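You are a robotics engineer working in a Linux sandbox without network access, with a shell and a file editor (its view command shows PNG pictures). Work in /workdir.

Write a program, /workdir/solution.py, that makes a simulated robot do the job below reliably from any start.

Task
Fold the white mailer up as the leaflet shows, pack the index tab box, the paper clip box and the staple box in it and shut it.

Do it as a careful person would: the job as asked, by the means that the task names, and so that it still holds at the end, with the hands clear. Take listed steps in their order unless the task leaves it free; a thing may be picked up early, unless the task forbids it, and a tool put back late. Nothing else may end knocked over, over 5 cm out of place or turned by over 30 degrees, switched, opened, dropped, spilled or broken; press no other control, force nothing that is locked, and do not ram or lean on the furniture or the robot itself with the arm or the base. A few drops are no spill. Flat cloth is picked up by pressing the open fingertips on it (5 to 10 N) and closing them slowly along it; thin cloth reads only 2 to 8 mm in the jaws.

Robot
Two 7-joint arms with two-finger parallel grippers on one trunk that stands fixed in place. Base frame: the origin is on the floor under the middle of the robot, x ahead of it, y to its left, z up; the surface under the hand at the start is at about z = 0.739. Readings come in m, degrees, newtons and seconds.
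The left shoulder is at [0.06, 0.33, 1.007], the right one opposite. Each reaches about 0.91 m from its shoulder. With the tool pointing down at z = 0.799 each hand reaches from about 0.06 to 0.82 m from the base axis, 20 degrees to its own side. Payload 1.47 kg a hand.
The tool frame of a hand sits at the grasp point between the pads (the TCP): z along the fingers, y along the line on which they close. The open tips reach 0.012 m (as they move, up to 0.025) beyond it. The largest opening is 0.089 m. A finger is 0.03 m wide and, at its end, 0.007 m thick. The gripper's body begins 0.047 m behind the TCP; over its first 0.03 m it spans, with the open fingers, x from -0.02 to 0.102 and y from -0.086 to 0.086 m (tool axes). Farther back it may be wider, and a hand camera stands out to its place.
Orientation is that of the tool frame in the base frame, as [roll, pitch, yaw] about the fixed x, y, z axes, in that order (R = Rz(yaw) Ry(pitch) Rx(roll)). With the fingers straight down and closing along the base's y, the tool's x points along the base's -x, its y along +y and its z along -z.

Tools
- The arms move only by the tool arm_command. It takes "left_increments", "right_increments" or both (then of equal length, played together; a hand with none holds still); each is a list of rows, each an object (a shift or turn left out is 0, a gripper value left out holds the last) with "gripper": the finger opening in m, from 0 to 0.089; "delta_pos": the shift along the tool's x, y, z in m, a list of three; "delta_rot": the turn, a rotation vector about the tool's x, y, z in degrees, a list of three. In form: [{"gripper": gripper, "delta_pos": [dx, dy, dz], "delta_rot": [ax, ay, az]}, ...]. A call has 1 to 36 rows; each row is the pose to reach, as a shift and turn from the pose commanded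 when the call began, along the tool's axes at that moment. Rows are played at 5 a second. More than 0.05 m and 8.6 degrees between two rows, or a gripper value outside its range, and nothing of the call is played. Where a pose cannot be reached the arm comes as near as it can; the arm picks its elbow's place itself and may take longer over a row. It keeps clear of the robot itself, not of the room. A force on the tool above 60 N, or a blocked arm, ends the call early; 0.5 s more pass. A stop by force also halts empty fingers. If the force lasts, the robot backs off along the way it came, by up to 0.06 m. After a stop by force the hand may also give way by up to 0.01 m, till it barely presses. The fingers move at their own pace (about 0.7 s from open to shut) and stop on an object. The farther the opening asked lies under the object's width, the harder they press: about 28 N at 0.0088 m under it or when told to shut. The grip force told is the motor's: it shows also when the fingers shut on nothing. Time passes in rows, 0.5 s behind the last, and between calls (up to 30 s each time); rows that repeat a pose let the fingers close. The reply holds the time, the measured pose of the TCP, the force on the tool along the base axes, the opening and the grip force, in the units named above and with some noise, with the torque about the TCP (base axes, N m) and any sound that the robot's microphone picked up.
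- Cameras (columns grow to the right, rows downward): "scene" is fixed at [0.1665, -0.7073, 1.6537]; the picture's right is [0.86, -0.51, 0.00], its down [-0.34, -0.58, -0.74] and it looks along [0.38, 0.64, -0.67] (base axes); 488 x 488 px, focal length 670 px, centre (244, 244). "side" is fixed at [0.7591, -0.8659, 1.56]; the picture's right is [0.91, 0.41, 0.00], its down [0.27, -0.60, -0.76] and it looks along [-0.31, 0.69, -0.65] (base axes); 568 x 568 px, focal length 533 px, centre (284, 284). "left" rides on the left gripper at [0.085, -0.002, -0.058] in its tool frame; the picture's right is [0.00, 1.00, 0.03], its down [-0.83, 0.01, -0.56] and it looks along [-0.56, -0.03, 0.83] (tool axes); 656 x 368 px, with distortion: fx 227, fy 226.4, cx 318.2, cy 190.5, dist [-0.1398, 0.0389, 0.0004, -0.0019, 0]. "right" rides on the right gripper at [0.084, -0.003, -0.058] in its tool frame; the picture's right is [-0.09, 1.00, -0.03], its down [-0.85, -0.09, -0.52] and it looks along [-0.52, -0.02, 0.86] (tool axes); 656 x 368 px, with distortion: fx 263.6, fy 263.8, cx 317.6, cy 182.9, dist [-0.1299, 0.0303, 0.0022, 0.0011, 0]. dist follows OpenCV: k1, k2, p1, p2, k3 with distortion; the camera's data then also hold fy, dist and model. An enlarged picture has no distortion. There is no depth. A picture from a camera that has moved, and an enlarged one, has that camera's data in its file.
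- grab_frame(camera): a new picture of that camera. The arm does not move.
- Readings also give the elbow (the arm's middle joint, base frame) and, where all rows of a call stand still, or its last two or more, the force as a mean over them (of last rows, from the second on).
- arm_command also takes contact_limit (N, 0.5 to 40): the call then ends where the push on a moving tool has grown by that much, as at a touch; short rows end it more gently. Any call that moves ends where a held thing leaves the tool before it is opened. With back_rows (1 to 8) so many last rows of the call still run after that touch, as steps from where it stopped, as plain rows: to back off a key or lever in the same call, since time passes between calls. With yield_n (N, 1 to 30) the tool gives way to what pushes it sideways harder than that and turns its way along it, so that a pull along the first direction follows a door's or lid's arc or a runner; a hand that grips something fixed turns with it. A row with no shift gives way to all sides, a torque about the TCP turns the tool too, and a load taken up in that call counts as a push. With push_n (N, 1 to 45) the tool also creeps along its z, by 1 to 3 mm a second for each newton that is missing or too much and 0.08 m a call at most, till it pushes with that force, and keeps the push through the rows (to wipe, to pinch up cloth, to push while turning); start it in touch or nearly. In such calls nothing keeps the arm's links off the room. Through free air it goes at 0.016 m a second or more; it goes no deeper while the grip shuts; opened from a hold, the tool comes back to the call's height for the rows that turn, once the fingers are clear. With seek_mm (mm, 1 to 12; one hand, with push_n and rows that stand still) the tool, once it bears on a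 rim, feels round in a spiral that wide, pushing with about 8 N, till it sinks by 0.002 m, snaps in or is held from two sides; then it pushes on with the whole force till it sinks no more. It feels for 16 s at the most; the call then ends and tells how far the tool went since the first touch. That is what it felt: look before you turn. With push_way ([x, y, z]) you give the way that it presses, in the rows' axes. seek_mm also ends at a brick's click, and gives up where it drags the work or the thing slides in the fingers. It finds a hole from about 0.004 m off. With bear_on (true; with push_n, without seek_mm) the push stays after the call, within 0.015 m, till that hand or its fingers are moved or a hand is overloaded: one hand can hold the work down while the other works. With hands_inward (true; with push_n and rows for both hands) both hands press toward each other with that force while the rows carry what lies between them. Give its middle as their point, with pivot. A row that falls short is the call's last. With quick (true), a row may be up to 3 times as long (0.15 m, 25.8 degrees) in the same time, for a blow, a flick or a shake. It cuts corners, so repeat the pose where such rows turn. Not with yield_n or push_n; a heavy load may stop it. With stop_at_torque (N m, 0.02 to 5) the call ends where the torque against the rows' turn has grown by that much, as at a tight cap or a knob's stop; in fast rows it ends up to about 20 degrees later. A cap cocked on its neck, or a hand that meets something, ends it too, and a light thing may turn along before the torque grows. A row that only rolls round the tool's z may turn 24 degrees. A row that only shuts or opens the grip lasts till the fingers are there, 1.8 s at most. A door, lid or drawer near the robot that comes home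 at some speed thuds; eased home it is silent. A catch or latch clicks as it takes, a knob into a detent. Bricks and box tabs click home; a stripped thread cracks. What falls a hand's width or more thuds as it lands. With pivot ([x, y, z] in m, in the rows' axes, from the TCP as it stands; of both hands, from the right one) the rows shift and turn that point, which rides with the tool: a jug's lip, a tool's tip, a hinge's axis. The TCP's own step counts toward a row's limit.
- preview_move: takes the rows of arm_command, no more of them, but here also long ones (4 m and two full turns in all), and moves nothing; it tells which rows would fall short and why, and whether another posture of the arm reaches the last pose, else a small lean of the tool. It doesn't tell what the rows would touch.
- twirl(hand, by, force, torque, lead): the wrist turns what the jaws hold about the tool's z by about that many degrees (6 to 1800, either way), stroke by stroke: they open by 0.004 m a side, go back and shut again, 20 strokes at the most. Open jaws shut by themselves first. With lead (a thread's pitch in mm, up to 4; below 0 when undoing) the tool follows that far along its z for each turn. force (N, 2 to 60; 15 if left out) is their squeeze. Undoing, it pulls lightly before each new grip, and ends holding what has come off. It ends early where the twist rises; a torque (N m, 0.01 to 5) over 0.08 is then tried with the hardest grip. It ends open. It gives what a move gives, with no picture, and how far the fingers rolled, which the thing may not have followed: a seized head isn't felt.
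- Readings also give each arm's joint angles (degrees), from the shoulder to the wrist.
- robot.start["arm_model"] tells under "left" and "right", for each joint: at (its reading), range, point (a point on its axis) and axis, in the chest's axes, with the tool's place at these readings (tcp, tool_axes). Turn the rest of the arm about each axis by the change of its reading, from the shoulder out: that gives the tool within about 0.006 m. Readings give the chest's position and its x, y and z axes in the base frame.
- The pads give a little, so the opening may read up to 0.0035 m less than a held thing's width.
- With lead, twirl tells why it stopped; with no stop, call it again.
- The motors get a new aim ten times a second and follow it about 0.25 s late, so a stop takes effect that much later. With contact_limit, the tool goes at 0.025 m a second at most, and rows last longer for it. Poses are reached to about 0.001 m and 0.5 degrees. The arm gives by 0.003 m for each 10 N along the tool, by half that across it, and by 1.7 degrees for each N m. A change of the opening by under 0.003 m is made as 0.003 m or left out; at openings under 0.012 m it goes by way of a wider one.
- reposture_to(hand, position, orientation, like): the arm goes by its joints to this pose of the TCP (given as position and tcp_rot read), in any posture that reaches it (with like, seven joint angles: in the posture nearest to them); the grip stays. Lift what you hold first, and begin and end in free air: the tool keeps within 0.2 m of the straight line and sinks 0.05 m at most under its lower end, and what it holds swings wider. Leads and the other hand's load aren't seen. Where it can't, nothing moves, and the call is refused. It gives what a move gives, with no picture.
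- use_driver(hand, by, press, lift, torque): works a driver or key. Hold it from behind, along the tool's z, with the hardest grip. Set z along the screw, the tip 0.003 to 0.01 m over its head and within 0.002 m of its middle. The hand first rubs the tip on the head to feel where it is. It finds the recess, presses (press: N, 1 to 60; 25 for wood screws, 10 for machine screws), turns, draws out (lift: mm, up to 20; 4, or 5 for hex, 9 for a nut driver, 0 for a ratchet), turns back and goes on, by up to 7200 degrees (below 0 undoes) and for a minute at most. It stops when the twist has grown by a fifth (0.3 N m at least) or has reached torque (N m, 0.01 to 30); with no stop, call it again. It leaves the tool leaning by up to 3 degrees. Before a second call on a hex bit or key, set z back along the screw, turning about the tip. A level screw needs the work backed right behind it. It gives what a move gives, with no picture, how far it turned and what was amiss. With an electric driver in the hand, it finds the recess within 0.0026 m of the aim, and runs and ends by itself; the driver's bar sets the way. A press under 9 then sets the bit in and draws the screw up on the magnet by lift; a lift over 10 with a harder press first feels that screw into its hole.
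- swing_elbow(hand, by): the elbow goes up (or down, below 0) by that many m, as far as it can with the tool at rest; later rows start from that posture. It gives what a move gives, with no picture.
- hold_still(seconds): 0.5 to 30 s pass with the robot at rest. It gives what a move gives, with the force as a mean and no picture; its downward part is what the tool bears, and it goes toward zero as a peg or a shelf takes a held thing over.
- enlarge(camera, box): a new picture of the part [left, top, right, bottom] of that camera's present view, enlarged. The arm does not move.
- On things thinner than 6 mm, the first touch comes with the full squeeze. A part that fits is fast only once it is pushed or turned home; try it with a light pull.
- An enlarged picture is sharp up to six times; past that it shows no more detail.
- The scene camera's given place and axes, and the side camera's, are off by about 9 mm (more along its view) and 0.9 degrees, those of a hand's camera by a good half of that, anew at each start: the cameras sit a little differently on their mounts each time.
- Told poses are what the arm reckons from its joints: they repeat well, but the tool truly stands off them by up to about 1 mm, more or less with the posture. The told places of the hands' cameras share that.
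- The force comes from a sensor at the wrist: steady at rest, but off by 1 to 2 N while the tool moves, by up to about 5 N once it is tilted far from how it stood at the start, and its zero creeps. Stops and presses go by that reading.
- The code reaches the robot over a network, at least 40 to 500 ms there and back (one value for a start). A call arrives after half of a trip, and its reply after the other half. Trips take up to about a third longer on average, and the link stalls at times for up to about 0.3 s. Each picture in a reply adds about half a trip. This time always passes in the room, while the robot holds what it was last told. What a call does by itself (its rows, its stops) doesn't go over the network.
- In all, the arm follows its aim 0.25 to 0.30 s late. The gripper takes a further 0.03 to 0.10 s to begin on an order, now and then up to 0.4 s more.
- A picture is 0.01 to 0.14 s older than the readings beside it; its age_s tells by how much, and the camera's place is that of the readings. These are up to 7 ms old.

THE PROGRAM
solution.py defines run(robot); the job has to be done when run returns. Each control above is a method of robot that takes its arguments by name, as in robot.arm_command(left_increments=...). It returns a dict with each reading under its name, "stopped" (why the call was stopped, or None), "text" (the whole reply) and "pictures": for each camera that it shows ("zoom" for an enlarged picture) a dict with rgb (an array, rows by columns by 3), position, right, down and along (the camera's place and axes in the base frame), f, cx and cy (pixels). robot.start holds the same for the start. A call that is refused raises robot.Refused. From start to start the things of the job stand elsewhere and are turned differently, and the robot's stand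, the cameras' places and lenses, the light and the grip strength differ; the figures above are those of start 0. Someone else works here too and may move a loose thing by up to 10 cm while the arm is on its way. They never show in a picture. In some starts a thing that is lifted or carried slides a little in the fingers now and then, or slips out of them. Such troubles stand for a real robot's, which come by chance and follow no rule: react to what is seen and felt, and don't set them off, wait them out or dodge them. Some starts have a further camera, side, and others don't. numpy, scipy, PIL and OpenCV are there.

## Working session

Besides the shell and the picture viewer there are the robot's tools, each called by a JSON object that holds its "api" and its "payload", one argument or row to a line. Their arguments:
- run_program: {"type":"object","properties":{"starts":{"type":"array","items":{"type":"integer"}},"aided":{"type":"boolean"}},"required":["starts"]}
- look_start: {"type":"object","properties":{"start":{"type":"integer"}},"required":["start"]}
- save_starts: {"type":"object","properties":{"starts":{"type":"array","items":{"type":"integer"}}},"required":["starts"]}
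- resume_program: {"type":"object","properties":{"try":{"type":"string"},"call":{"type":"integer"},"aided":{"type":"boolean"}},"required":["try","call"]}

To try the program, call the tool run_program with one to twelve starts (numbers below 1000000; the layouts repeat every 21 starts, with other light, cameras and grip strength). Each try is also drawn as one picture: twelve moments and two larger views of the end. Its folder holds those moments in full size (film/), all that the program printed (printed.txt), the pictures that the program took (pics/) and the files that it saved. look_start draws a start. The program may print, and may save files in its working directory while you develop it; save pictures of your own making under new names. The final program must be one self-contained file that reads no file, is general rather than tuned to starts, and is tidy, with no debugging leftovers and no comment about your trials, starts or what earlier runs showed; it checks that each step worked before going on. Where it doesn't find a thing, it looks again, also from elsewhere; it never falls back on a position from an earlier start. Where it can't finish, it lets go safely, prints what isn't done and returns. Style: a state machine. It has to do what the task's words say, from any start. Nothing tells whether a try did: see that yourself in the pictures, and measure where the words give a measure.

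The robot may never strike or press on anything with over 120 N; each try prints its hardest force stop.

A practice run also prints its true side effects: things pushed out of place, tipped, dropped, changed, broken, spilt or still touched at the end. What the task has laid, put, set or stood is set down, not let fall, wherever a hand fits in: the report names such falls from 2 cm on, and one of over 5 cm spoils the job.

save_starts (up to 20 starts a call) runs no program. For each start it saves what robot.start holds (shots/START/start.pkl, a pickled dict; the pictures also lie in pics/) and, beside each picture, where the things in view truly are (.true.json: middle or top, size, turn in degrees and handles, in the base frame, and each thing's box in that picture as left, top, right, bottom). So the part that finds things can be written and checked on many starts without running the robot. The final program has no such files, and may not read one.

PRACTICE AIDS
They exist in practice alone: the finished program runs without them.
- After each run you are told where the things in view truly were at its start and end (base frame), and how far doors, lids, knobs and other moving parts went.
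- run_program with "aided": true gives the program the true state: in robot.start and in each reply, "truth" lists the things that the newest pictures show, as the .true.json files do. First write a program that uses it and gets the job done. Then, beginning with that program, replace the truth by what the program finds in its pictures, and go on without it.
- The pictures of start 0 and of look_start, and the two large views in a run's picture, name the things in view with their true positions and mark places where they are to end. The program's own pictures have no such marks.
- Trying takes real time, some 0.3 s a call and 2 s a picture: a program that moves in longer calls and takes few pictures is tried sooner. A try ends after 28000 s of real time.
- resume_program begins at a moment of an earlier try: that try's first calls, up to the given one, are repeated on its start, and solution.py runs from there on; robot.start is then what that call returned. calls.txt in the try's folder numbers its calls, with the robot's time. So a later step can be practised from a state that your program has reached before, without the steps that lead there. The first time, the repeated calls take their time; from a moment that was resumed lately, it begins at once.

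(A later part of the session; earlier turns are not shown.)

```bash
cd /workdir && cat src/d_vision.py src/e_scene.py
```

```text
# ---------------------------------------------------------------- seeing

class View:
    """A picture from a hand's camera, with the poses of both hands at that moment."""

    def __init__(self, picture, mount, hands):
        self.picture, self.mount, self.hands = picture, mount, hands
        rgb = picture['rgb'].astype(np.float32) + 6
        red, green, blue = cv2.split(np.log(cv2.GaussianBlur(rgb, (0, 0), 1.2)))
        self.colour = np.dstack([red - green, blue - green, green])
        self.desk, self.tints = None, {}
        level = cv2.GaussianBlur(rgb.mean(axis=2), (0, 0), 12) + 15
        self.tone = np.dstack([cv2.GaussianBlur(rgb[..., ::2], (0, 0), 0.6) / level[..., None],
                               1.5 * (red - green)])

    def camera(self):
        R = np.column_stack([self.picture[axis] for axis in ('right', 'down', 'along')])
        return self.picture['position'] + R @ self.mount[:3], R @ from_rotvec(self.mount[3:])

    def project(self, points):
        eye, R = self.camera()
        local = (points - eye) @ R
        x, y = np.moveaxis(local[..., :2] / np.maximum(local[..., 2:], 1e-3), -1, 0)
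        k1, k2, p1, p2, k3 = self.picture.get('dist', np.zeros(5))
        r2 = np.minimum(x * x + y * y, 6)
        k = 1 + r2 * (k1 + r2 * (k2 + r2 * k3))
        x, y = x * k + 2 * p1 * x * y + p2 * (r2 + 2 * x * x), y * k + 2 * p2 * x * y + p1 * (r2 + 2 * y * y)
        return np.stack([self.picture['cx'] + self.picture['f'] * x,
                         self.picture['cy'] + self.picture.get('fy', self.picture['f']) * y], axis=-1) - 0.5

    def shows(self, points):
        """Which points lie in the picture and behind no hand."""
        pixels, eye = self.project(points), self.camera()[0]
        shown = ((pixels > 3) & (pixels < np.array(self.tone.shape[1::-1]) - 4)).all(axis=-1)
        for p, R, g in self.hands:
            start, ray = (eye - p) @ R, (points[shown] - eye) @ R + 1e-12
            clear = np.ones(len(ray), bool)
            for low, high in hand_blocks(g):
                a, b = (low - start) / ray, (high - start) / ray
                clear &= np.maximum(np.minimum(a, b).max(axis=1), 0) > np.minimum(np.maximum(a, b).min(axis=1), 1)
            shown[shown] = clear
        return shown

    @staticmethod
    def sample(image, pixels):
        return cv2.remap(image, pixels.astype(np.float32), None, cv2.INTER_LINEAR, borderMode=cv2.BORDER_REPLICATE)

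    def slope(self, pixels, across):
        return self.sample(self.tone, pixels + 0.9 * across) - self.sample(self.tone, pixels - 0.9 * across)

    def against_desk(self, mailer):
        """The picture's colour less that of the desk round the mailer."""
        if self.desk is None:
            x, y = np.mgrid[0.3:0.85:0.015, -0.36:0.45:0.015].reshape(2, -1)
            points = np.c_[x, y, np.full_like(x, mailer['z'])]
            points = points[self.shows(points) & ~mailer.hides(points, self.camera()[0])]
            colours = self.sample(self.colour, self.project(points)[None]) if len(points) > 30 else self.colour
            self.desk = np.median(colours, axis=(0, 1))
        return self.colour - self.desk

    def tint(self, name, mailer):
        """How much each pixel has of a small box's colour."""
        if name not in self.tints:
            self.tints[name] = self.against_desk(mailer)[..., :2] @ np.float32(BOX_HUES[name])
        return self.tints[name]


class Tracing:
    """A thing's visible edges, laid over a view."""

    def __init__(self, thing, view, behind=None, **options):
        eye = view.camera()[0]
        seen, ways, near, far = thing.sight(eye, **options)
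        seen[seen] = view.shows(near[seen])
        if behind:
            seen[seen] = ~behind.hides(near[seen], eye)
        apart = norm(view.project(near[seen] + ways[seen] * SPACING) - view.project(near[seen]))
        seen[seen] = np.diff(np.cumsum(apart) // 4, prepend=0) > 0
        self.view, self.seen, self.count = view, seen, seen.sum()
        self.points = near[seen]
        self.pixels = view.project(self.points)
        self.across = unit((view.project(self.points + ways[seen] * 1e-4) - self.pixels)[:, ::-1] * (1, -1))
        width = np.sum((view.project(far[seen]) - self.pixels) * self.across, axis=1)
        self.across[width < 0] *= -1
        self.width = abs(width)[:, None]

    def strength(self, pixels):
        """How strongly each edge point shows at its row of pixels. A cut face is a dark band."""
        across = self.across[:, None]
        near = self.view.slope(pixels, across)
        far = self.view.slope(pixels + across * self.width[..., None], across)
        band = np.maximum(-near[..., 1], 0) + np.maximum(far[..., 1], 0)
        return np.where(self.width > 1, band, norm(near))

    def profile(self, reach):
        offsets = np.arange(-reach, reach + 0.01, 0.25)
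        return offsets, self.strength(self.pixels[:, None] + offsets[:, None] * self.across[:, None])


class Silhouette(Tracing):
    """A small box's outline: its colour has to end there."""

    def __init__(self, box, view, behind):
        super().__init__(box, view, behind)
        self.tint = view.tint(box.name, behind)

    def strength(self, pixels):
        across = self.across[:, None]
        inside, outside, *beyond = (self.view.sample(self.tint, pixels + by * across) for by in (-1.2, 1.2, 4, 7, 11))
        edge = 0.4 * norm(self.view.slope(pixels, across)) + np.maximum(inside - outside, 0)
        return edge * np.clip(1.5 - np.max(beyond, axis=0) / 0.14, 0, 1)


def trace(thing, views, **options):
    kind = Silhouette if isinstance(thing, SmallBox) else Tracing
    return [tracing for tracing in (kind(thing, view, **options) for view in views) if tracing.count]


def belief(strength):
    return strength ** 2 / (strength ** 2 + 0.09 ** 2)


def support(thing, views, reach=1, **options):
    """For each visible edge point, from 0 to 1, how clearly the pictures show it there."""
    return np.concatenate([[]] + [belief(tracing.profile(reach)[1].max(axis=1))
                                  for tracing in trace(thing, views, **options)])


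def agreement(thing, views, **options):
    """The share of the visible edges that the pictures confirm; low if few are visible."""
    beliefs = support(thing, views, **options)
    return beliefs.sum() / max(len(beliefs), 20)


def fit(thing, views, doubts, reaches=(6, 3, 1.5), mounts=(), **options):
    """Draw a thing's edges onto those in the pictures. doubts: how far off each figure may be."""
    unknowns = [(thing.state, key, doubt) for key, doubt in doubts.items()]
    unknowns += [(mount, i, 0.005 if i < 3 else 0.6) for mount in mounts for i in range(6)]
    moved = np.zeros(len(unknowns))
    for reach in reaches:
        tracings = trace(thing, views, **options)
        if not tracings:
            return

        def positions():
            points = thing.edges()[0]
            return np.concatenate([np.sum(t.view.project(points[t.seen]) * t.across, axis=1) for t in tracings])

        misses, weights = [], []
        for tracing in tracings:
            offsets, strength = tracing.profile(reach)
            best = np.argmax(strength * (1 - 0.3 * (offsets / max(reach, 4)) ** 2), axis=1)
            misses += list(offsets[best])
            weights += list(belief(strength.max(axis=1)) * (abs(offsets[best]) < reach))
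        here, columns = positions(), []
        for holder, key, doubt in unknowns:
            holder[key] += doubt / 1000
            columns.append((positions() - here) * 1000)
            holder[key] -= doubt / 1000
        J, step = np.transpose(columns), np.zeros(len(unknowns))
        for scale in np.linspace(reach, max(reach / 4, 0.5), 8):
            weighted = J.T * (np.array(weights) / (1 + ((misses - J @ step) / scale) ** 2) / (4 * scale) ** 2)
            step = np.linalg.solve(weighted @ J + np.eye(len(step)), weighted @ misses - moved)
        moved += step
        for (holder, key, doubt), by in zip(unknowns, step):
            holder[key] += doubt * by


def search(thing, views, shift, turn, step, **options):
    """The thing, moved to the likeliest of the places on a grid about it."""
    shifts = np.array([(x, y, 0) for x, y in product(np.arange(-shift, shift + 1e-6, step), repeat=2)])
    radius = np.median(norm(thing.outline() - thing.origin[:2]))
    turns = np.linspace(-turn, turn, 2 * int(np.radians(turn) * radius / step) + 3)
    scores = np.zeros((len(turns), len(shifts)))
    for tracing in trace(thing, views, **options):
        for score, angle in zip(scores, turns):
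            points = thing.origin + (tracing.points - thing.origin) @ rot(UP, angle).T
            score += belief(tracing.strength(tracing.view.project(points[:, None] + shifts))).sum(axis=0)
    i, j = np.unravel_index(scores.argmax(), scores.shape)
    return thing.altered(dict(x=thing['x'] + shifts[j, 0], y=thing['y'] + shifts[j, 1], yaw=thing['yaw'] + turns[i]))


class Plan:
    """A level grid over the desk on which pictures are laid out."""

    def __init__(self, z, step):
        self.step = step
        x, y = np.meshgrid(np.arange(0.1, 1.1, step), np.arange(-0.8, 0.8, step))
        self.points = np.dstack([x, y, np.full_like(x, z)])

    def place(self, cell):
        return self.points[0, 0] + np.r_[cell, 0] * self.step

    def cells(self, points):
        return np.round((points[..., :2] - self.points[0, 0, :2]) / self.step).astype(int)

    def read(self, layer, points):
        column, row = np.clip(self.cells(points), 0, np.array(layer.shape[::-1]) - 1).T
        return layer[row, column]

    def distance_to(self, outlines):
        """For each cell, how far it is from the nearest hull of these sets of points."""
        free = np.ones(self.points.shape[:2], np.uint8)
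        for outline in outlines:
            cv2.fillConvexPoly(free, cv2.convexHull(self.cells(outline)), 0)
        return cv2.distanceTransform(free, cv2.DIST_L2, 5) * self.step

    def lay_out(self, view, image):
        return view.sample(image, view.project(self.points)), view.shows(self.points)


def find_blank(views, z):
    """The flat blank, at the place and turn where its outline best parts bright from dark."""
    plan, slopes = Plan(z, 0.006), 0
    for view in views:
        red, shown = plan.lay_out(view, np.log(cv2.blur(view.picture['rgb'][..., 0] + np.float32(20), (3, 3))))
        slope = np.gradient(cv2.GaussianBlur(red, (0, 0), 1.2))[::-1]
        slopes = slopes + shown * np.array(slope) / (np.hypot(*slope) + 0.04)
    points, ways = (np.concatenate([panel.cut[i] for panel in PANELS.values()]) for i in (0, 1))
    found = []
    for yaw in range(0, 360, 3):
        column, row = np.round(points @ rot(UP, yaw).T / plan.step).astype(int).T[:2] + 50
        score = 0
        for slope, inwards in zip(slopes, rot(UP, yaw + 90) @ ways.T):
            kernel = np.zeros((101, 101), np.float32)
            np.add.at(kernel, (row, column), inwards)
            score = score + cv2.filter2D(slope, -1, kernel, borderType=cv2.BORDER_CONSTANT)
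        _, best, _, cell = cv2.minMaxLoc(score)
        found.append((best, *plan.place(cell), yaw))
    return Mailer(*max(found)[1:])


def scan_fold(mailer, views, name, span):
    """A panel's fold angle, from its own edges and those of the panels that hang on it."""
    panels = [name] + [other for other, panel in PANELS.items() if panel.parent == name]

    def score(angle):
        beliefs = support(mailer.altered({name: angle}), views, 2, only=panels)
        return np.sum(beliefs - 0.5) - 0.1 * abs(angle - mailer[name])

    return max((angle for angle in mailer[name] + np.arange(-span, span + 1, 2) if -30 < angle < 130), key=score)


def find_mailer(known, views, unsure):
    """The mailer as these views show it, sought ever farther from its last place."""
    guesses = []
    for grid in (0, 0, 1), (0.021, 8, 0.003), (0.11, 24, 0.005):
        found = search(known, views, *grid)
        folded = [name for name in PANELS if abs(known[name]) > 3 or name in unsure or known[PANELS[name].parent or name] > 3]
        fit(found, views, dict(x=0.003, y=0.003, yaw=2), (6, 3))
        for name in folded:
            if name in unsure or agreement(found, views, only=[name]) < 0.7:
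                found.state[name] = scan_fold(found, views, name, 100 if name in unsure else 20)
        fit(found, views, {'x': 0.003, 'y': 0.003, 'yaw': 2, **dict.fromkeys(folded, 3)})
        guesses.append((agreement(found, views), -grid[0], found))
        if guesses[-1][0] > 0.7:
            break
    return max(guesses)[2]


def sureness(box, views, mailer):
    """From 0 to 1: the pictures show the box's outline, and its colour within."""
    tracings = [tracing for tracing in trace(box, views, behind=mailer) if tracing.count > 15]
    colours = [np.percentile(t.view.sample(t.tint, (t.pixels - 3 * t.across)[None]), 75) for t in tracings]
    return agreement(box, views, behind=mailer) * min(1, max(colours, default=0) / 0.15) * (abs(box['scale'] - 1) < 0.15)


def find_box(known, views, mailer):
    """The likeliest place of a small box."""
    plan, spots = Plan(known['z'] + 0.012, 0.005), []
    for view in views:
        laid = np.multiply(*plan.lay_out(view, np.clip(view.tint(known.name, mailer), 0, 0.3)))
        blobs = cv2.GaussianBlur(laid, (0, 0), 2.5) - 1.3 * cv2.GaussianBlur(laid, (0, 0), 9)
        for _ in range(2):
            _, peak, _, cell = cv2.minMaxLoc(blobs)
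            cv2.circle(blobs, cell, 12, 0, -1)
            spots.append((peak, plan.place(cell), view))
    guesses = [known.altered({})]
    for peak, (x, y, _), view in sorted(spots, key=lambda spot: -spot[0])[:4]:
        tried = [search(known.altered(dict(x=x, y=y, yaw=yaw, scale=scale)), [view], 0.021, 12, 0.003, behind=mailer)
                 for yaw, scale in product(range(0, 180, 30), (0.95, 1.04))]
        guesses += sorted(tried, key=lambda box: agreement(box, [view], behind=mailer))[-2:]
    for box in guesses:
        fit(box, views, dict(x=0.005, y=0.005, yaw=6, scale=0.05), behind=mailer)
    return max(guesses, key=lambda box: sureness(box, views, mailer))


def desk_margin(plan, views, mailer, boxes):
    """For each cell, how far it is from the desk's rim and from all that is no part of the job."""
    votes = 0
    for view in views:
        colour, shown = plan.lay_out(view, view.against_desk(mailer))
        even = cv2.morphologyEx(colour[..., 2], cv2.MORPH_GRADIENT, np.ones((3, 3))) < 0.3
        bare = even & (norm(colour[..., :2] * (1.5, 1)) < 0.17) & (abs(colour[..., 2] - 0.15) < 0.8)
        votes = votes + shown * np.where(bare, 1, -1)
    desk = (votes > 0) | (plan.distance_to(thing.outline() for thing in [mailer, *boxes]) < 0.015)
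    labels = cv2.connectedComponents(cv2.morphologyEx(desk.astype(np.uint8), cv2.MORPH_OPEN, np.ones((5, 5))))[1]
    desk = binary_fill_holes(labels == plan.read(labels, mailer.origin))
    return cv2.distanceTransform(desk.astype(np.uint8), cv2.DIST_L2, 5) * plan.step


class Scene:
    """What is known of the mailer, the boxes and the desk, kept up to date from pictures."""
    VIEWPOINTS = [((0.48, 0.25, 1.08), (0, 25, 180)), ((0.56, 0.2, 1.03), (75, 15, 230)),
                  ((0.55, 0.3, 1.02), (-70, 45, 130)), ((0.55, 0.17, 1.0), (0, 0, 0)),
                  ((0.62, 0.2, 1.08), (0, 50, 180)), ((0.42, 0.45, 1.05), (30, 30, 200))]
    SURE = 0.65

    def __init__(self, hands):
        self.hands = hands
        self.mailer = self.plan = self.margin = None
        self.boxes, self.packed, self.views = {}, [], []

    def look_round(self):
        """Take the hands from one high viewpoint to the next; yields all views so far."""
        self.views = []
        for place, axes in self.VIEWPOINTS:
            poses = {side: Pose(np.multiply(place, (1, side, 1)), hand_axes(*np.multiply(axes, (side, 1, side))), 0)
                     for side in SIDES}
            if self.views:
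                self.hands.fly({side: [pose] for side, pose in poses.items()})
            else:
                for side, pose in poses.items():
                    self.hands.unwind(side, pose)
            self.views = self.views + self.hands.look(*SIDES)
            yield self.views

    def survey(self):
        """Find everything. The flat blank also shows how the cameras sit and how high the desk is."""
        for views in self.look_round():
            if len(views) < 8:
                continue
            mailer = self.mailer = find_blank(views[:2] + views[6:], 0.74)
            fit(mailer, views, dict(x=0.02, y=0.02, z=0.01, yaw=3), (12, 8, 5, 3, 1.5, 1.5),
                [self.hands[side].mount for side in SIDES])
            self.boxes = {name: find_box(SmallBox(name, 0, 0, mailer['z'], 0), views, mailer) for name in BOX_SIZES}
            if min(agreement(mailer, views), *(sureness(box, views, mailer) for box in self.boxes.values())) > self.SURE:
                self.plan = Plan(mailer['z'], 0.005)
                self.margin = desk_margin(self.plan, views, mailer, self.boxes.values())
                return
        raise Failure('the flat mailer and the three boxes were not all found')

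    def locate(self, unsure=()):
        """Look how the mailer lies and is folded. Returns how far it is from where it was thought to be."""
        self.views = self.hands.look(*SIDES)
        found = find_mailer(self.mailer, self.views, unsure)
        if agreement(found, self.views) < self.SURE:
            raise Failure('the mailer is not seen as it should be')
        moved = norm(found.to_base(X / 10) - self.mailer.to_base(X / 10))
        self.mailer.state.update(found.state)
        return moved

    def check(self, folds):
        """Look whether panels stand as they should. folds: name -> (likely, least, greatest) angle."""
        self.mailer.state.update({name: angles[0] for name, angles in folds.items()})
        self.locate(folds)
        for name, (_, least, greatest) in folds.items():
            if not least <= self.mailer[name] <= greatest:
                raise Failure('the panel %s stands at %d degrees' % (name, self.mailer[name]))

    def locate_box(self, name, views):
        """Whether these views show a box for sure; its place is then brought up to date."""
        box = find_box(self.boxes[name], views, self.mailer)
        if sureness(box, views, self.mailer) > self.SURE:
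            self.boxes[name] = box
        return self.boxes[name] is box

    def approach(self, ways):
        """Fly along ways(), and follow the mailer if it has been moved in the meantime."""
        self.hands.fly(ways())
        for _ in range(3):
            if self.locate() < 0.005:
                return
            self.hands.fly({side: way[-1:] for side, way in ways().items()})
        raise Failure('the mailer does not keep still')

    def ready(self, side):
        """Where a hand waits beside the mailer, clear of all panels and with a good view of them."""
        return self.mailer.pose([0.21, -0.07, 0.12], hand_axes(-90, 45, 0), side=side)
```

```bash
cd /workdir && cat src/f_fold.py
```

```text
# ---------------------------------------------------------------- bringing the blank into place

PIVOT = np.array([0, 0.04, 0])          # the middle of the smallest circle round the blank
WORK_PLACE, WORK_YAW = np.array([0.49, 0]), 90


def pad_pose(mailer, point, R, outwards, g, side=1):
    """The pose that sets the lower edge of the outer finger's pad at a point."""
    return mailer.pose(point, R, g, Y * g / 2 * np.sign(R[:, 1] @ outwards), side)


def way_to_work_place(mailer):
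    """The blank at each step of sliding to the work place and then turning there."""
    start = mailer.to_base(PIVOT)[:2]
    turn = wrap(WORK_YAW - mailer['yaw'])
    steps = [(place, 0) for place in np.linspace(start, WORK_PLACE, int(norm(WORK_PLACE - start) / 0.015) + 2)]
    steps += [(WORK_PLACE, angle) for angle in np.linspace(0, turn, int(abs(turn) / 5) + 2)]
    way = []
    for place, angle in steps:
        x, y = place - (rot(UP, mailer['yaw'] + angle) @ PIVOT)[:2]
        way.append(mailer.altered(dict(x=x, y=y, yaw=mailer['yaw'] + angle)))
    return way


def feel_desk(hands, poses):
    """Lower open fingers from these poses till they touch the desk. Returns how far each went."""
    hands.play({side: [pose._replace(p=pose.p + UP * z) for z in (0.008, 0.003)] for side, pose in poses.items()})
    free = {side: hands[side].force[2] for side in poses}
    depths, feeling = dict.fromkeys(poses, -0.0014), list(poses)
    for _ in range(9):
        for side in feeling:
            depths[side] += 0.0007
        hands.play({side: [poses[side]._replace(p=poses[side].p - UP * depths[side])] for side in feeling})
        feeling = [side for side in feeling if hands[side].force[2] - free[side] < 1.2]
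        if not feeling:
            return depths
    raise Failure('the fingers did not meet the desk')


def place_blank(scene, hands):
    """Cage the blank between two finger pads in opposite inside corners, and steer it."""
    mailer = scene.mailer

    def cage(blank, side, corner, flips, gap=0, z=0):
        corner = side * np.r_[corner, 0]
        R = hand_axes(flips[side > 0] - 45 * corner[0] * corner[1], 6, bearing(corner))
        return pad_pose(blank, corner * (0.153 + gap, 0.067 + gap, 0) + UP * z, R, corner, 0.06)

    def workable(way, *grip):
        return list(takewhile(lambda blank: all(hands[side].reaches(cage(blank, side, *grip)) for side in SIDES)
                              and (blank.axes @ np.r_[grip[0] * np.array([0.153, 0.067]), 0])[1] > 0.05, way))

    for _ in range(5):
        if norm(mailer.to_base(PIVOT)[:2] - WORK_PLACE) < 0.012 and abs(wrap(mailer['yaw'] - WORK_YAW)) < 4:
            return
        grip = max(product(product(SIDES, SIDES), product((0, 180), repeat=2)), key=lambda grip: (
            len(workable(way_to_work_place(mailer), *grip)),
            -sum(np.dot(hands[side].strain(cage(mailer, side, *grip)), (500, 1)) ** 2 for side in SIDES)))
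        scene.approach(lambda: {side: [cage(mailer, side, *grip, 0.008, z) for z in (0.12, 0.04)] for side in SIDES})
        way = workable(way_to_work_place(mailer), *grip)
        if not way:
            continue
        depths = feel_desk(hands, {side: cage(mailer, side, *grip, 0.008) for side in SIDES})
        hands.play({side: [cage(blank, side, *grip, 0, 0.0007 - depths[side]) for blank in way] for side in SIDES})
        mailer.state.update(way[-1].state)
        hands.fly({side: [cage(mailer, side, *grip, 0.004), cage(mailer, side, *grip, 0.008, 0.12)] for side in SIDES})
        scene.locate()
    raise Failure('the blank did not come to the work place')


# ---------------------------------------------------------------- folding the tray

def hold_pose(mailer, side, spot, R, z=0):
    """Shut fingers on the flat board."""
    return mailer.pose([*spot, BOARD + FINGER @ abs(R[2, :2]) + z], R, side=side)


def hold_down(scene, hands, side, spot, R, force=30):
    hands.go(side, *(hold_pose(scene.mailer, side, spot, R, z) for z in (0.008, 0.002, -0.001)), step=0.012)
    hands.bear_down(side, force)


def hold_side_panel(scene, hands, side):
    """Let one hand pin the blank down by its flat side panel, and bring the other one to wait."""
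    mailer, spot, R = scene.mailer, (0.146, 0), hand_axes(-90, 45, 0)
    if hands[side].bearing_on:
        return
    scene.approach(lambda: {side: [scene.ready(side), hold_pose(mailer, side, spot, R, 0.02)]})
    hold_down(scene, hands, side, spot, R)
    if hands[-side].bearing_on:
        hands.lift_off(-side)
    hands.fly({-side: [scene.ready(-side)]})


class FreeEdge:
    """A panel's edge that lies on the desk, some length outwards from a point of its hinge."""

    def __init__(self, mailer, hinge, outwards, length, camera, g=0.06, lean=4.2):
        self.mailer, self.hinge, self.outwards, self.length, self.g = mailer, np.r_[hinge, 0.], outwards, length, g
        self.R = hand_axes(camera, lean, camera + 90 * np.sign(sin(bearing(outwards) - camera)))

    def pad(self, out, z):
        return pad_pose(self.mailer, self.hinge + self.outwards * out + UP * z, self.R, self.outwards, self.g)

    def hover(self, z):
        return self.pad(self.length + 0.007, z)

    def pry(self, hands, side, push, top, slant=0):
        """Press the pad on the edge, towards the hinge, and lift the panel by friction.

        slant: how far the edge's normal points along x."""
        arm = hands[side]

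        def radial(angle):
            return self.outwards * cos(angle) + UP * sin(angle)

        def pressing(angle, force):
            lift = radial(angle + 90) * min(0.2, angle * 0.017) / self.length
            radius = self.length - 0.00017 * force
            pose = self.pad(radius * cos(angle), radius * sin(angle))
            return pose._replace(p=pose.p + arm.give(self.mailer.axes @ (lift - (radial(angle) + X * slant) * force)))

        free = arm.force
        self.hinge[2] -= feel_desk(hands, {side: self.hover(0)})[side] + 0.0002
        hands.go(side, pressing(0, 0), pressing(0, push / 2))
        for angles, force in ((0,), push + 1), ((0,), push + 1), ((1, 2), push), ((5, 9, 14), push), ((19, 24), push):
            hands.go(side, *(pressing(angle, force) for angle in angles))
            felt = (arm.force - free) @ self.mailer.axes @ radial(angles[-1])
            self.length -= np.clip((force - felt) * 0.0006, -0.002, 0.002)
        hands.go(side, *(pressing(angle, push * (1.3 - angle / 80)) for angle in np.linspace(30, top, 4)))
        z = self.length * sin(top * 0.45)
        hands.go(side, pressing(top * 0.85, push * 0.4), pressing(top * 0.65, push / 4), pressing(top / 2, 0),
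                 self.pad(self.length + 0.01, z), self.pad(self.length + 0.01, z + 0.03))
        arm.settle()


def lift_front(scene, hands):
    """Raise the front wall's edge far enough for a finger to get behind it."""
    mailer, spot, R = scene.mailer, (0, 0.022), hand_axes(-90, 35, 0)
    edge = FreeEdge(mailer, (-0.04, -0.054), -Y, 0.065, 180)
    hands.unwind(1, hold_pose(mailer, 1, (0.15, 0), R, 0.17))
    hands.unwind(-1, mailer.pose([-0.15, -0.08, 0.17], edge.R, edge.g))
    scene.approach(lambda: {1: [hold_pose(mailer, 1, spot, R, 0.02)], -1: [edge.hover(0.02)]})
    hold_down(scene, hands, 1, spot, R)
    edge.pry(hands, -1, 12, 48)
    hands.lift_off(1)
    hands.fly({1: [scene.ready(1)], -1: [edge.hover(0.08)]})
    scene.check({'front': (14, 8, 60)})


def lift_back(scene, hands):
    """The same for the back wall, which is lifted with the lid by a wing's edge."""
    edge = FreeEdge(scene.mailer, (0.104, 0.054), Y, 0.155, 160, 0.08, 3)
    hold_side_panel(scene, hands, 1)
    scene.approach(lambda: {-1: [edge.hover(0.08), edge.hover(0.03)]})
    edge.pry(hands, -1, 4.8, 48, 0.3)
    scene.check({'back': (13, 7, 60)})


def sweep_wall(scene, hands, way, length, keys):
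    """Fold a long wall well past upright with shut fingers, for it springs back.

    Each key holds the wall's angle, the finger's x, its depth under the edge and its two leans."""
    arm, out, wall = hands[-1], way * Y, 'back' if way > 0 else 'front'

    def finger(angle, x, depth, lean, sideways, press=0):
        R = rot(X, -way * lean) @ hand_axes(180, sideways, 0)
        radial, normal = out * cos(angle) + UP * sin(angle), out * sin(angle) - UP * cos(angle)
        edge = np.array([x, way * 0.054, BOARD / 2]) + radial * length + normal * BOARD / 2
        upwards = out * sin(lean) + UP * cos(lean) if angle < 90 - lean else radial
        return scene.mailer.pose(edge - upwards * depth + (out * cos(lean) - UP * sin(lean)) * (FINGER[1] - press), R)

    keys = [key for key in keys if key[0] > scene.mailer[wall] - 7]
    angle, x, depth, lean, sideways = keys[0][:5]
    above = finger(angle, x, depth, lean, sideways, -0.015)
    above = above._replace(p=above.p - above.R[:, 2] * 0.06)
    hands.fly({-1: [above._replace(g=arm.aim.g), above, finger(angle, x, depth - 0.003, lean, sideways, -0.012)]})
    hands.go(-1, *(finger(*key) for key in keys), step=0.04)
    push_way = unit(arm.give(scene.mailer.axes @ (-UP - 0.4 * out))) @ arm.aim.R
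    hands.go(-1, *[arm.aim] * 7, push_n=22, push_way=push_way.tolist())
    arm.aim = arm.shifted(-arm.give(arm.force))
    back = [(150, *keys[-1][1:5])] + [key[:5] for key in keys[-2::-1] if key[0] > 72] + [(68, *keys[0][1:5])]
    hands.go(-1, *(finger(*key) for key in back))
    hands.fly({-1: [arm.shifted(UP * (0.1 if way > 0 else 0.045))]})
    scene.mailer.state.update({(wall + ' ear', side): -10 for side in SIDES})


def fold_back(scene, hands):
    hold_side_panel(scene, hands, 1)
    keys = [(angle, 0.112, 0.018, 25, 10) for angle in (12, 18, 26, 35, 45, 55, 65, 77, 89, 101)]
    keys += [(112, 0.105, 0.025, 25, 5), (122, 0.075, 0.04, 22, 0), (129, 0.045, 0.07, 17, 0),
             (135, 0.02, 0.103, 10, 0), (146, 0.02, 0.106, 5, 0)]
    sweep_wall(scene, hands, 1, 0.157, keys)
    hands.fly({-1: [scene.mailer.pose(point, hand_axes(180)) for point in ([0.05, -0.05, 0.26], [-0.03, -0.135, 0.12])]})
    scene.check({'back': (78, 66, 100), 'lid': (6, -10, 30)})


def fold_front(scene, hands):
    hold_side_panel(scene, hands, 1)
    sweep_wall(scene, hands, -1, 0.065, [(angle, -0.03, 0.012, 8, 0, 0.002) for angle in range(14, 147, 12)])
    hands.fly({-1: [scene.mailer.pose([-0.19, -0.1, 0.13], hand_axes(-110)), scene.ready(-1)]})
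    scene.check({'front': (78, 66, 100)})


def fold_ears(scene, hands, side):
    """Fold both ears of a side flat against their walls, from where they spring back to square."""
    mailer, R = scene.mailer, hand_axes(-90, 45, 0)
    hold_side_panel(scene, hands, -side)
    for wall, way, tilts in ('front', -1, (10, 0, 0, 0)), ('back', 1, (-10, 0, 2, 24)):
        upright = mailer[wall]
        up, inwards = way * Y * cos(upright) + UP * sin(upright), UP * cos(upright) - way * Y * sin(upright)

        def finger(angle, gap=0):
            tilted = rot(X, np.interp(angle, (0, 50, 115, 170), tilts)) @ R
            behind = X * sin(angle) - inwards * cos(angle)
            point = ((0.0905, way * 0.054, 0) + up * 0.008 + (X * cos(angle) + inwards * sin(angle)) * 0.037
                     + behind * (FINGER @ abs(behind @ tilted)[:2] + BOARD / 2 + gap))
            point[2] = 0.011 + 0.05 * cos(upright) * max(0, sin(angle))
            return mailer.pose(point, tilted, side=side)

        start = mailer[wall + ' ear', side] - 4
        if start > 74:
            continue
        way_in = [[0.17, way * 0.02, 0.03]] + [[0.17, way * 0.09, 0.03], [0.145, way * 0.095, 0.02]] * int(start < 20)
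        hands.fly({side: [mailer.pose(point, R, side=side) for point in way_in]})
        hands.go(side, finger(start, 0.01), *map(finger, np.linspace(start, 176, 13)), finger(176))
        hands.go(side, *map(finger, (161, 135, 110)),
                 *(mailer.pose(point, R, side=side) for point in ([0.09, 0, 0.03], [0.14, 0, 0.035])))
    hands.fly({side: [scene.ready(side)]})
    scene.check({(ear, side): (87, 76, 115) for ear in ('front ear', 'back ear')})


def lift_side(scene, hands, side):
    """Pry a side's panels off the desk and crease the outer wall, so that they stand half up."""
    edge = FreeEdge(scene.mailer, (side * 0.162, -0.025), side * X, 0.07, -90)
    scene.approach(lambda: {side: [edge.hover(0.08), edge.hover(0.02)]})
    edge.pry(hands, side, 8, 55)
    edge = FreeEdge(scene.mailer, (side * 0.093, -0.005), side * X, 0.139, -90)

    def under(angle):
        radius, out, down = (0.139, 0.00535, 0.0135) if angle < 85 else (0.124, 0.004, -0.0015)
        return edge.pad(radius * cos(angle) - out, radius * sin(angle) - down)

    hands.go(side, edge.hover(0.004), edge.hover(0.001), *map(under, (6, 9, 12, 18, 26, 35, 45)))
    hands.go(side, *map(under, range(55, 96, 8)))
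    hands.go(side, *map(under, (90, 75, 60, 48)), edge.pad(0.125, 0.1))
    hands.fly({side: [edge.pad(0.16, 0.13)]})
    scene.check({('outer', side): (42, 25, 80)})


def draw_walls(scene, hands, side, openings):
    """Close the jaws over the slanting tops of a side's ears: that draws the long walls upright."""
    def over_ears(g, force=16, out=0, up=0):
        z = BOARD / 2 + np.sqrt(0.0667 ** 2 - (0.054 - g / 2 - FINGER[1]) ** 2)
        pose = scene.mailer.pose([0.092 + out, 0, z + up], hand_axes(180, 86, 0), g, (-FINGER[0], 0, -0.016), side)
        return pose._replace(p=pose.p + hands[side].give(-UP * force))

    if hands[side].bearing_on:
        g = openings[0]
        hands.lift_off(side)
        hands.fly({side: [scene.mailer.pose([0.17, 0, 0.07], hand_axes(-90, 45, 0), side=side),
                          over_ears(g, 0, 0.05, 0.03), over_ears(g, 0, 0, 0.012)]})
        scene.locate()
        hands.go(side, over_ears(g, 0, 0, 0.001), over_ears(g, 8), over_ears(g))
    hands.go(side, *map(over_ears, openings))


def roll_pose(mailer, side, angle, lean, radius=0.05):
    """One finger keeps the outer wall upright while the other holds the inner wall at an angle."""
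    top = np.array([0.093, 0.067])
    rim = 90 + np.interp(angle, (90, 210, 270), (5, 20, 60))
    normal, closing = np.array([sin(angle), -cos(angle)]), np.array([-cos(lean), sin(lean)])
    x, z = inner = (top + 0.0065 * np.array([cos(rim), sin(rim)]) + radius * np.array([cos(angle), sin(angle)])
                    + normal * (BOARD / 2 + 0.005 * max(0, -normal @ closing)))
    g = max((inner - top) @ closing + BOARD / 2, (top[0] - x + BOARD / 2) / cos(lean))
    return pad_pose(mailer, [x, -0.014, z], rot(Y, lean) @ hand_axes(-90, 7, -90), -X, g, side)


def astride(mailer, side, x, z, g):
    """The jaws across a side wall."""
    return mailer.pose([x, -0.012, z], hand_axes(-90, 7, -90), g, side=side)


def raise_side(scene, hands, side):
    p, R, g = roll_pose(scene.mailer, side, 160, 40, 0.046)
    out = scene.mailer.axes @ X * side
    hands.fly({side: [Pose(p + out * 0.16 + UP * 0.05, R, g), Pose(p + out * 0.15, R, g)]})
    hands.go(side, Pose(p + out * 0.002, R, g), step=0.02)


def lock_side(scene, hands, side):
    """Roll the inner wall over the ears, pinch it upright and press its tabs into their slots."""
    arm, wall = hands[side], partial(astride, scene.mailer, side)
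    hands.go(side, *(roll_pose(scene.mailer, side, *key)
                     for key in ((180, 25, 0.048), (198, 12), (210, 8), (225, 4), (240, 0), (252, 0))))
    hands.heard, thickness = '', 0.024
    hands.go(side, wall(0.08, 0.025, 0.034), wall(0.08, 0.01, 0.034))
    for _ in range(7):
        hands.go(side, *[wall(0.0945 - max(thickness - 0.008, 0.0095) / 2, 0.01, 0)] * 2)
        thickness = arm.pose.g
        if thickness < 0.0105:
            break
        hands.go(side, wall(0.0945 - thickness / 2, 0.01, thickness + 0.005))
    hands.go(side, arm.shifted(arm.give(-UP * 25)), arm.shifted(arm.give(-UP * 6)), step=0.005)
    hands.go(side, arm.shifted(0, 0.035))
    hands.go(side, wall(0.088, 0.085, 0.035), wall(0.088, 0.085, 0), wall(0.088, 0.071, 0))
    hands.go(side, arm.shifted(arm.give(-UP * 36)), step=0.003)
    hands.go(side, wall(0.088, 0.071, 0), wall(0.088, 0.086, 0))
    scene.mailer.state.update({'front': 90, 'back': 90, ('front ear', side): 90, ('back ear', side): 90,
                               ('outer', side): 90, ('rim', side): 93, ('inner', side): 87})
    if 'click' not in hands.heard:
        raise Failure('the tabs did not click home')


def grip_wall(scene, hands, side, force):
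    wall = partial(astride, scene.mailer, side, 0.09)
    hands.go(side, wall(0.085, 0.035), wall(0.04, 0.035), wall(0.04, 0), wall(0.04, 0))
    hands.go(side, hands[side].shifted(hands[side].give(-UP * force)), step=0.005)


def spread_ears(scene, hands, side):
    """Open the jaws between a side's ears, so that they stand inside the line of the outer wall."""
    def between(x, z, g):
        return scene.mailer.pose([x, 0, z], hand_axes(180, 70, 0), g, side=side)

    hands.fly({side: [between(0.125, 0.06, 0.01), between(0.115, 0.028, 0.01)]})
    hands.go(side, *(between(x, 0.028, g) for x, g in (
        (0.09, 0.01), (0.075, 0.02), (0.06, 0.04), (0.058, 0.06), (0.058, 0.08), (0.058, WIDEST), (0.058, WIDEST),
        (0.058, 0.04), (0.075, 0.02), (0.115, 0.02))), between(0.15, 0.07, 0.02))


def fold_first_side(scene, hands):
    hold_side_panel(scene, hands, -1)
    lift_side(scene, hands, 1)
    draw_walls(scene, hands, -1, (0.078, 0.07, 0.062, 0.054))
    raise_side(scene, hands, 1)
    draw_walls(scene, hands, -1, (0.046, 0.038, 0.03, 0.022))
    lock_side(scene, hands, 1)
    hands.lift_off(-1)
    hands.fly({-1: [hands[-1].shifted(scene.mailer.axes @ X * -0.06)]})
    scene.locate()


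def fold_second_side(scene, hands):
    grip_wall(scene, hands, 1, 22)
    spread_ears(scene, hands, -1)
    lift_side(scene, hands, -1)
    raise_side(scene, hands, -1)
    lock_side(scene, hands, -1)
    hands.fly({-1: [scene.ready(-1)]})


def place_tray(scene, hands):
    """Draw the tray nearer, where both hands reach round the lid."""
    mailer = scene.mailer
    hands.lift_off(1, 0.002)
    mailer.state.update(x=0.45, y=0, yaw=WORK_YAW)
    wall = partial(astride, mailer, 1, 0.09)
    hands.go(1, wall(0.042, 0), wall(0.04, 0), wall(0.04, 0.035), wall(0.09, 0.035))
    hands.fly({1: [scene.ready(1)]})
    scene.locate()
```

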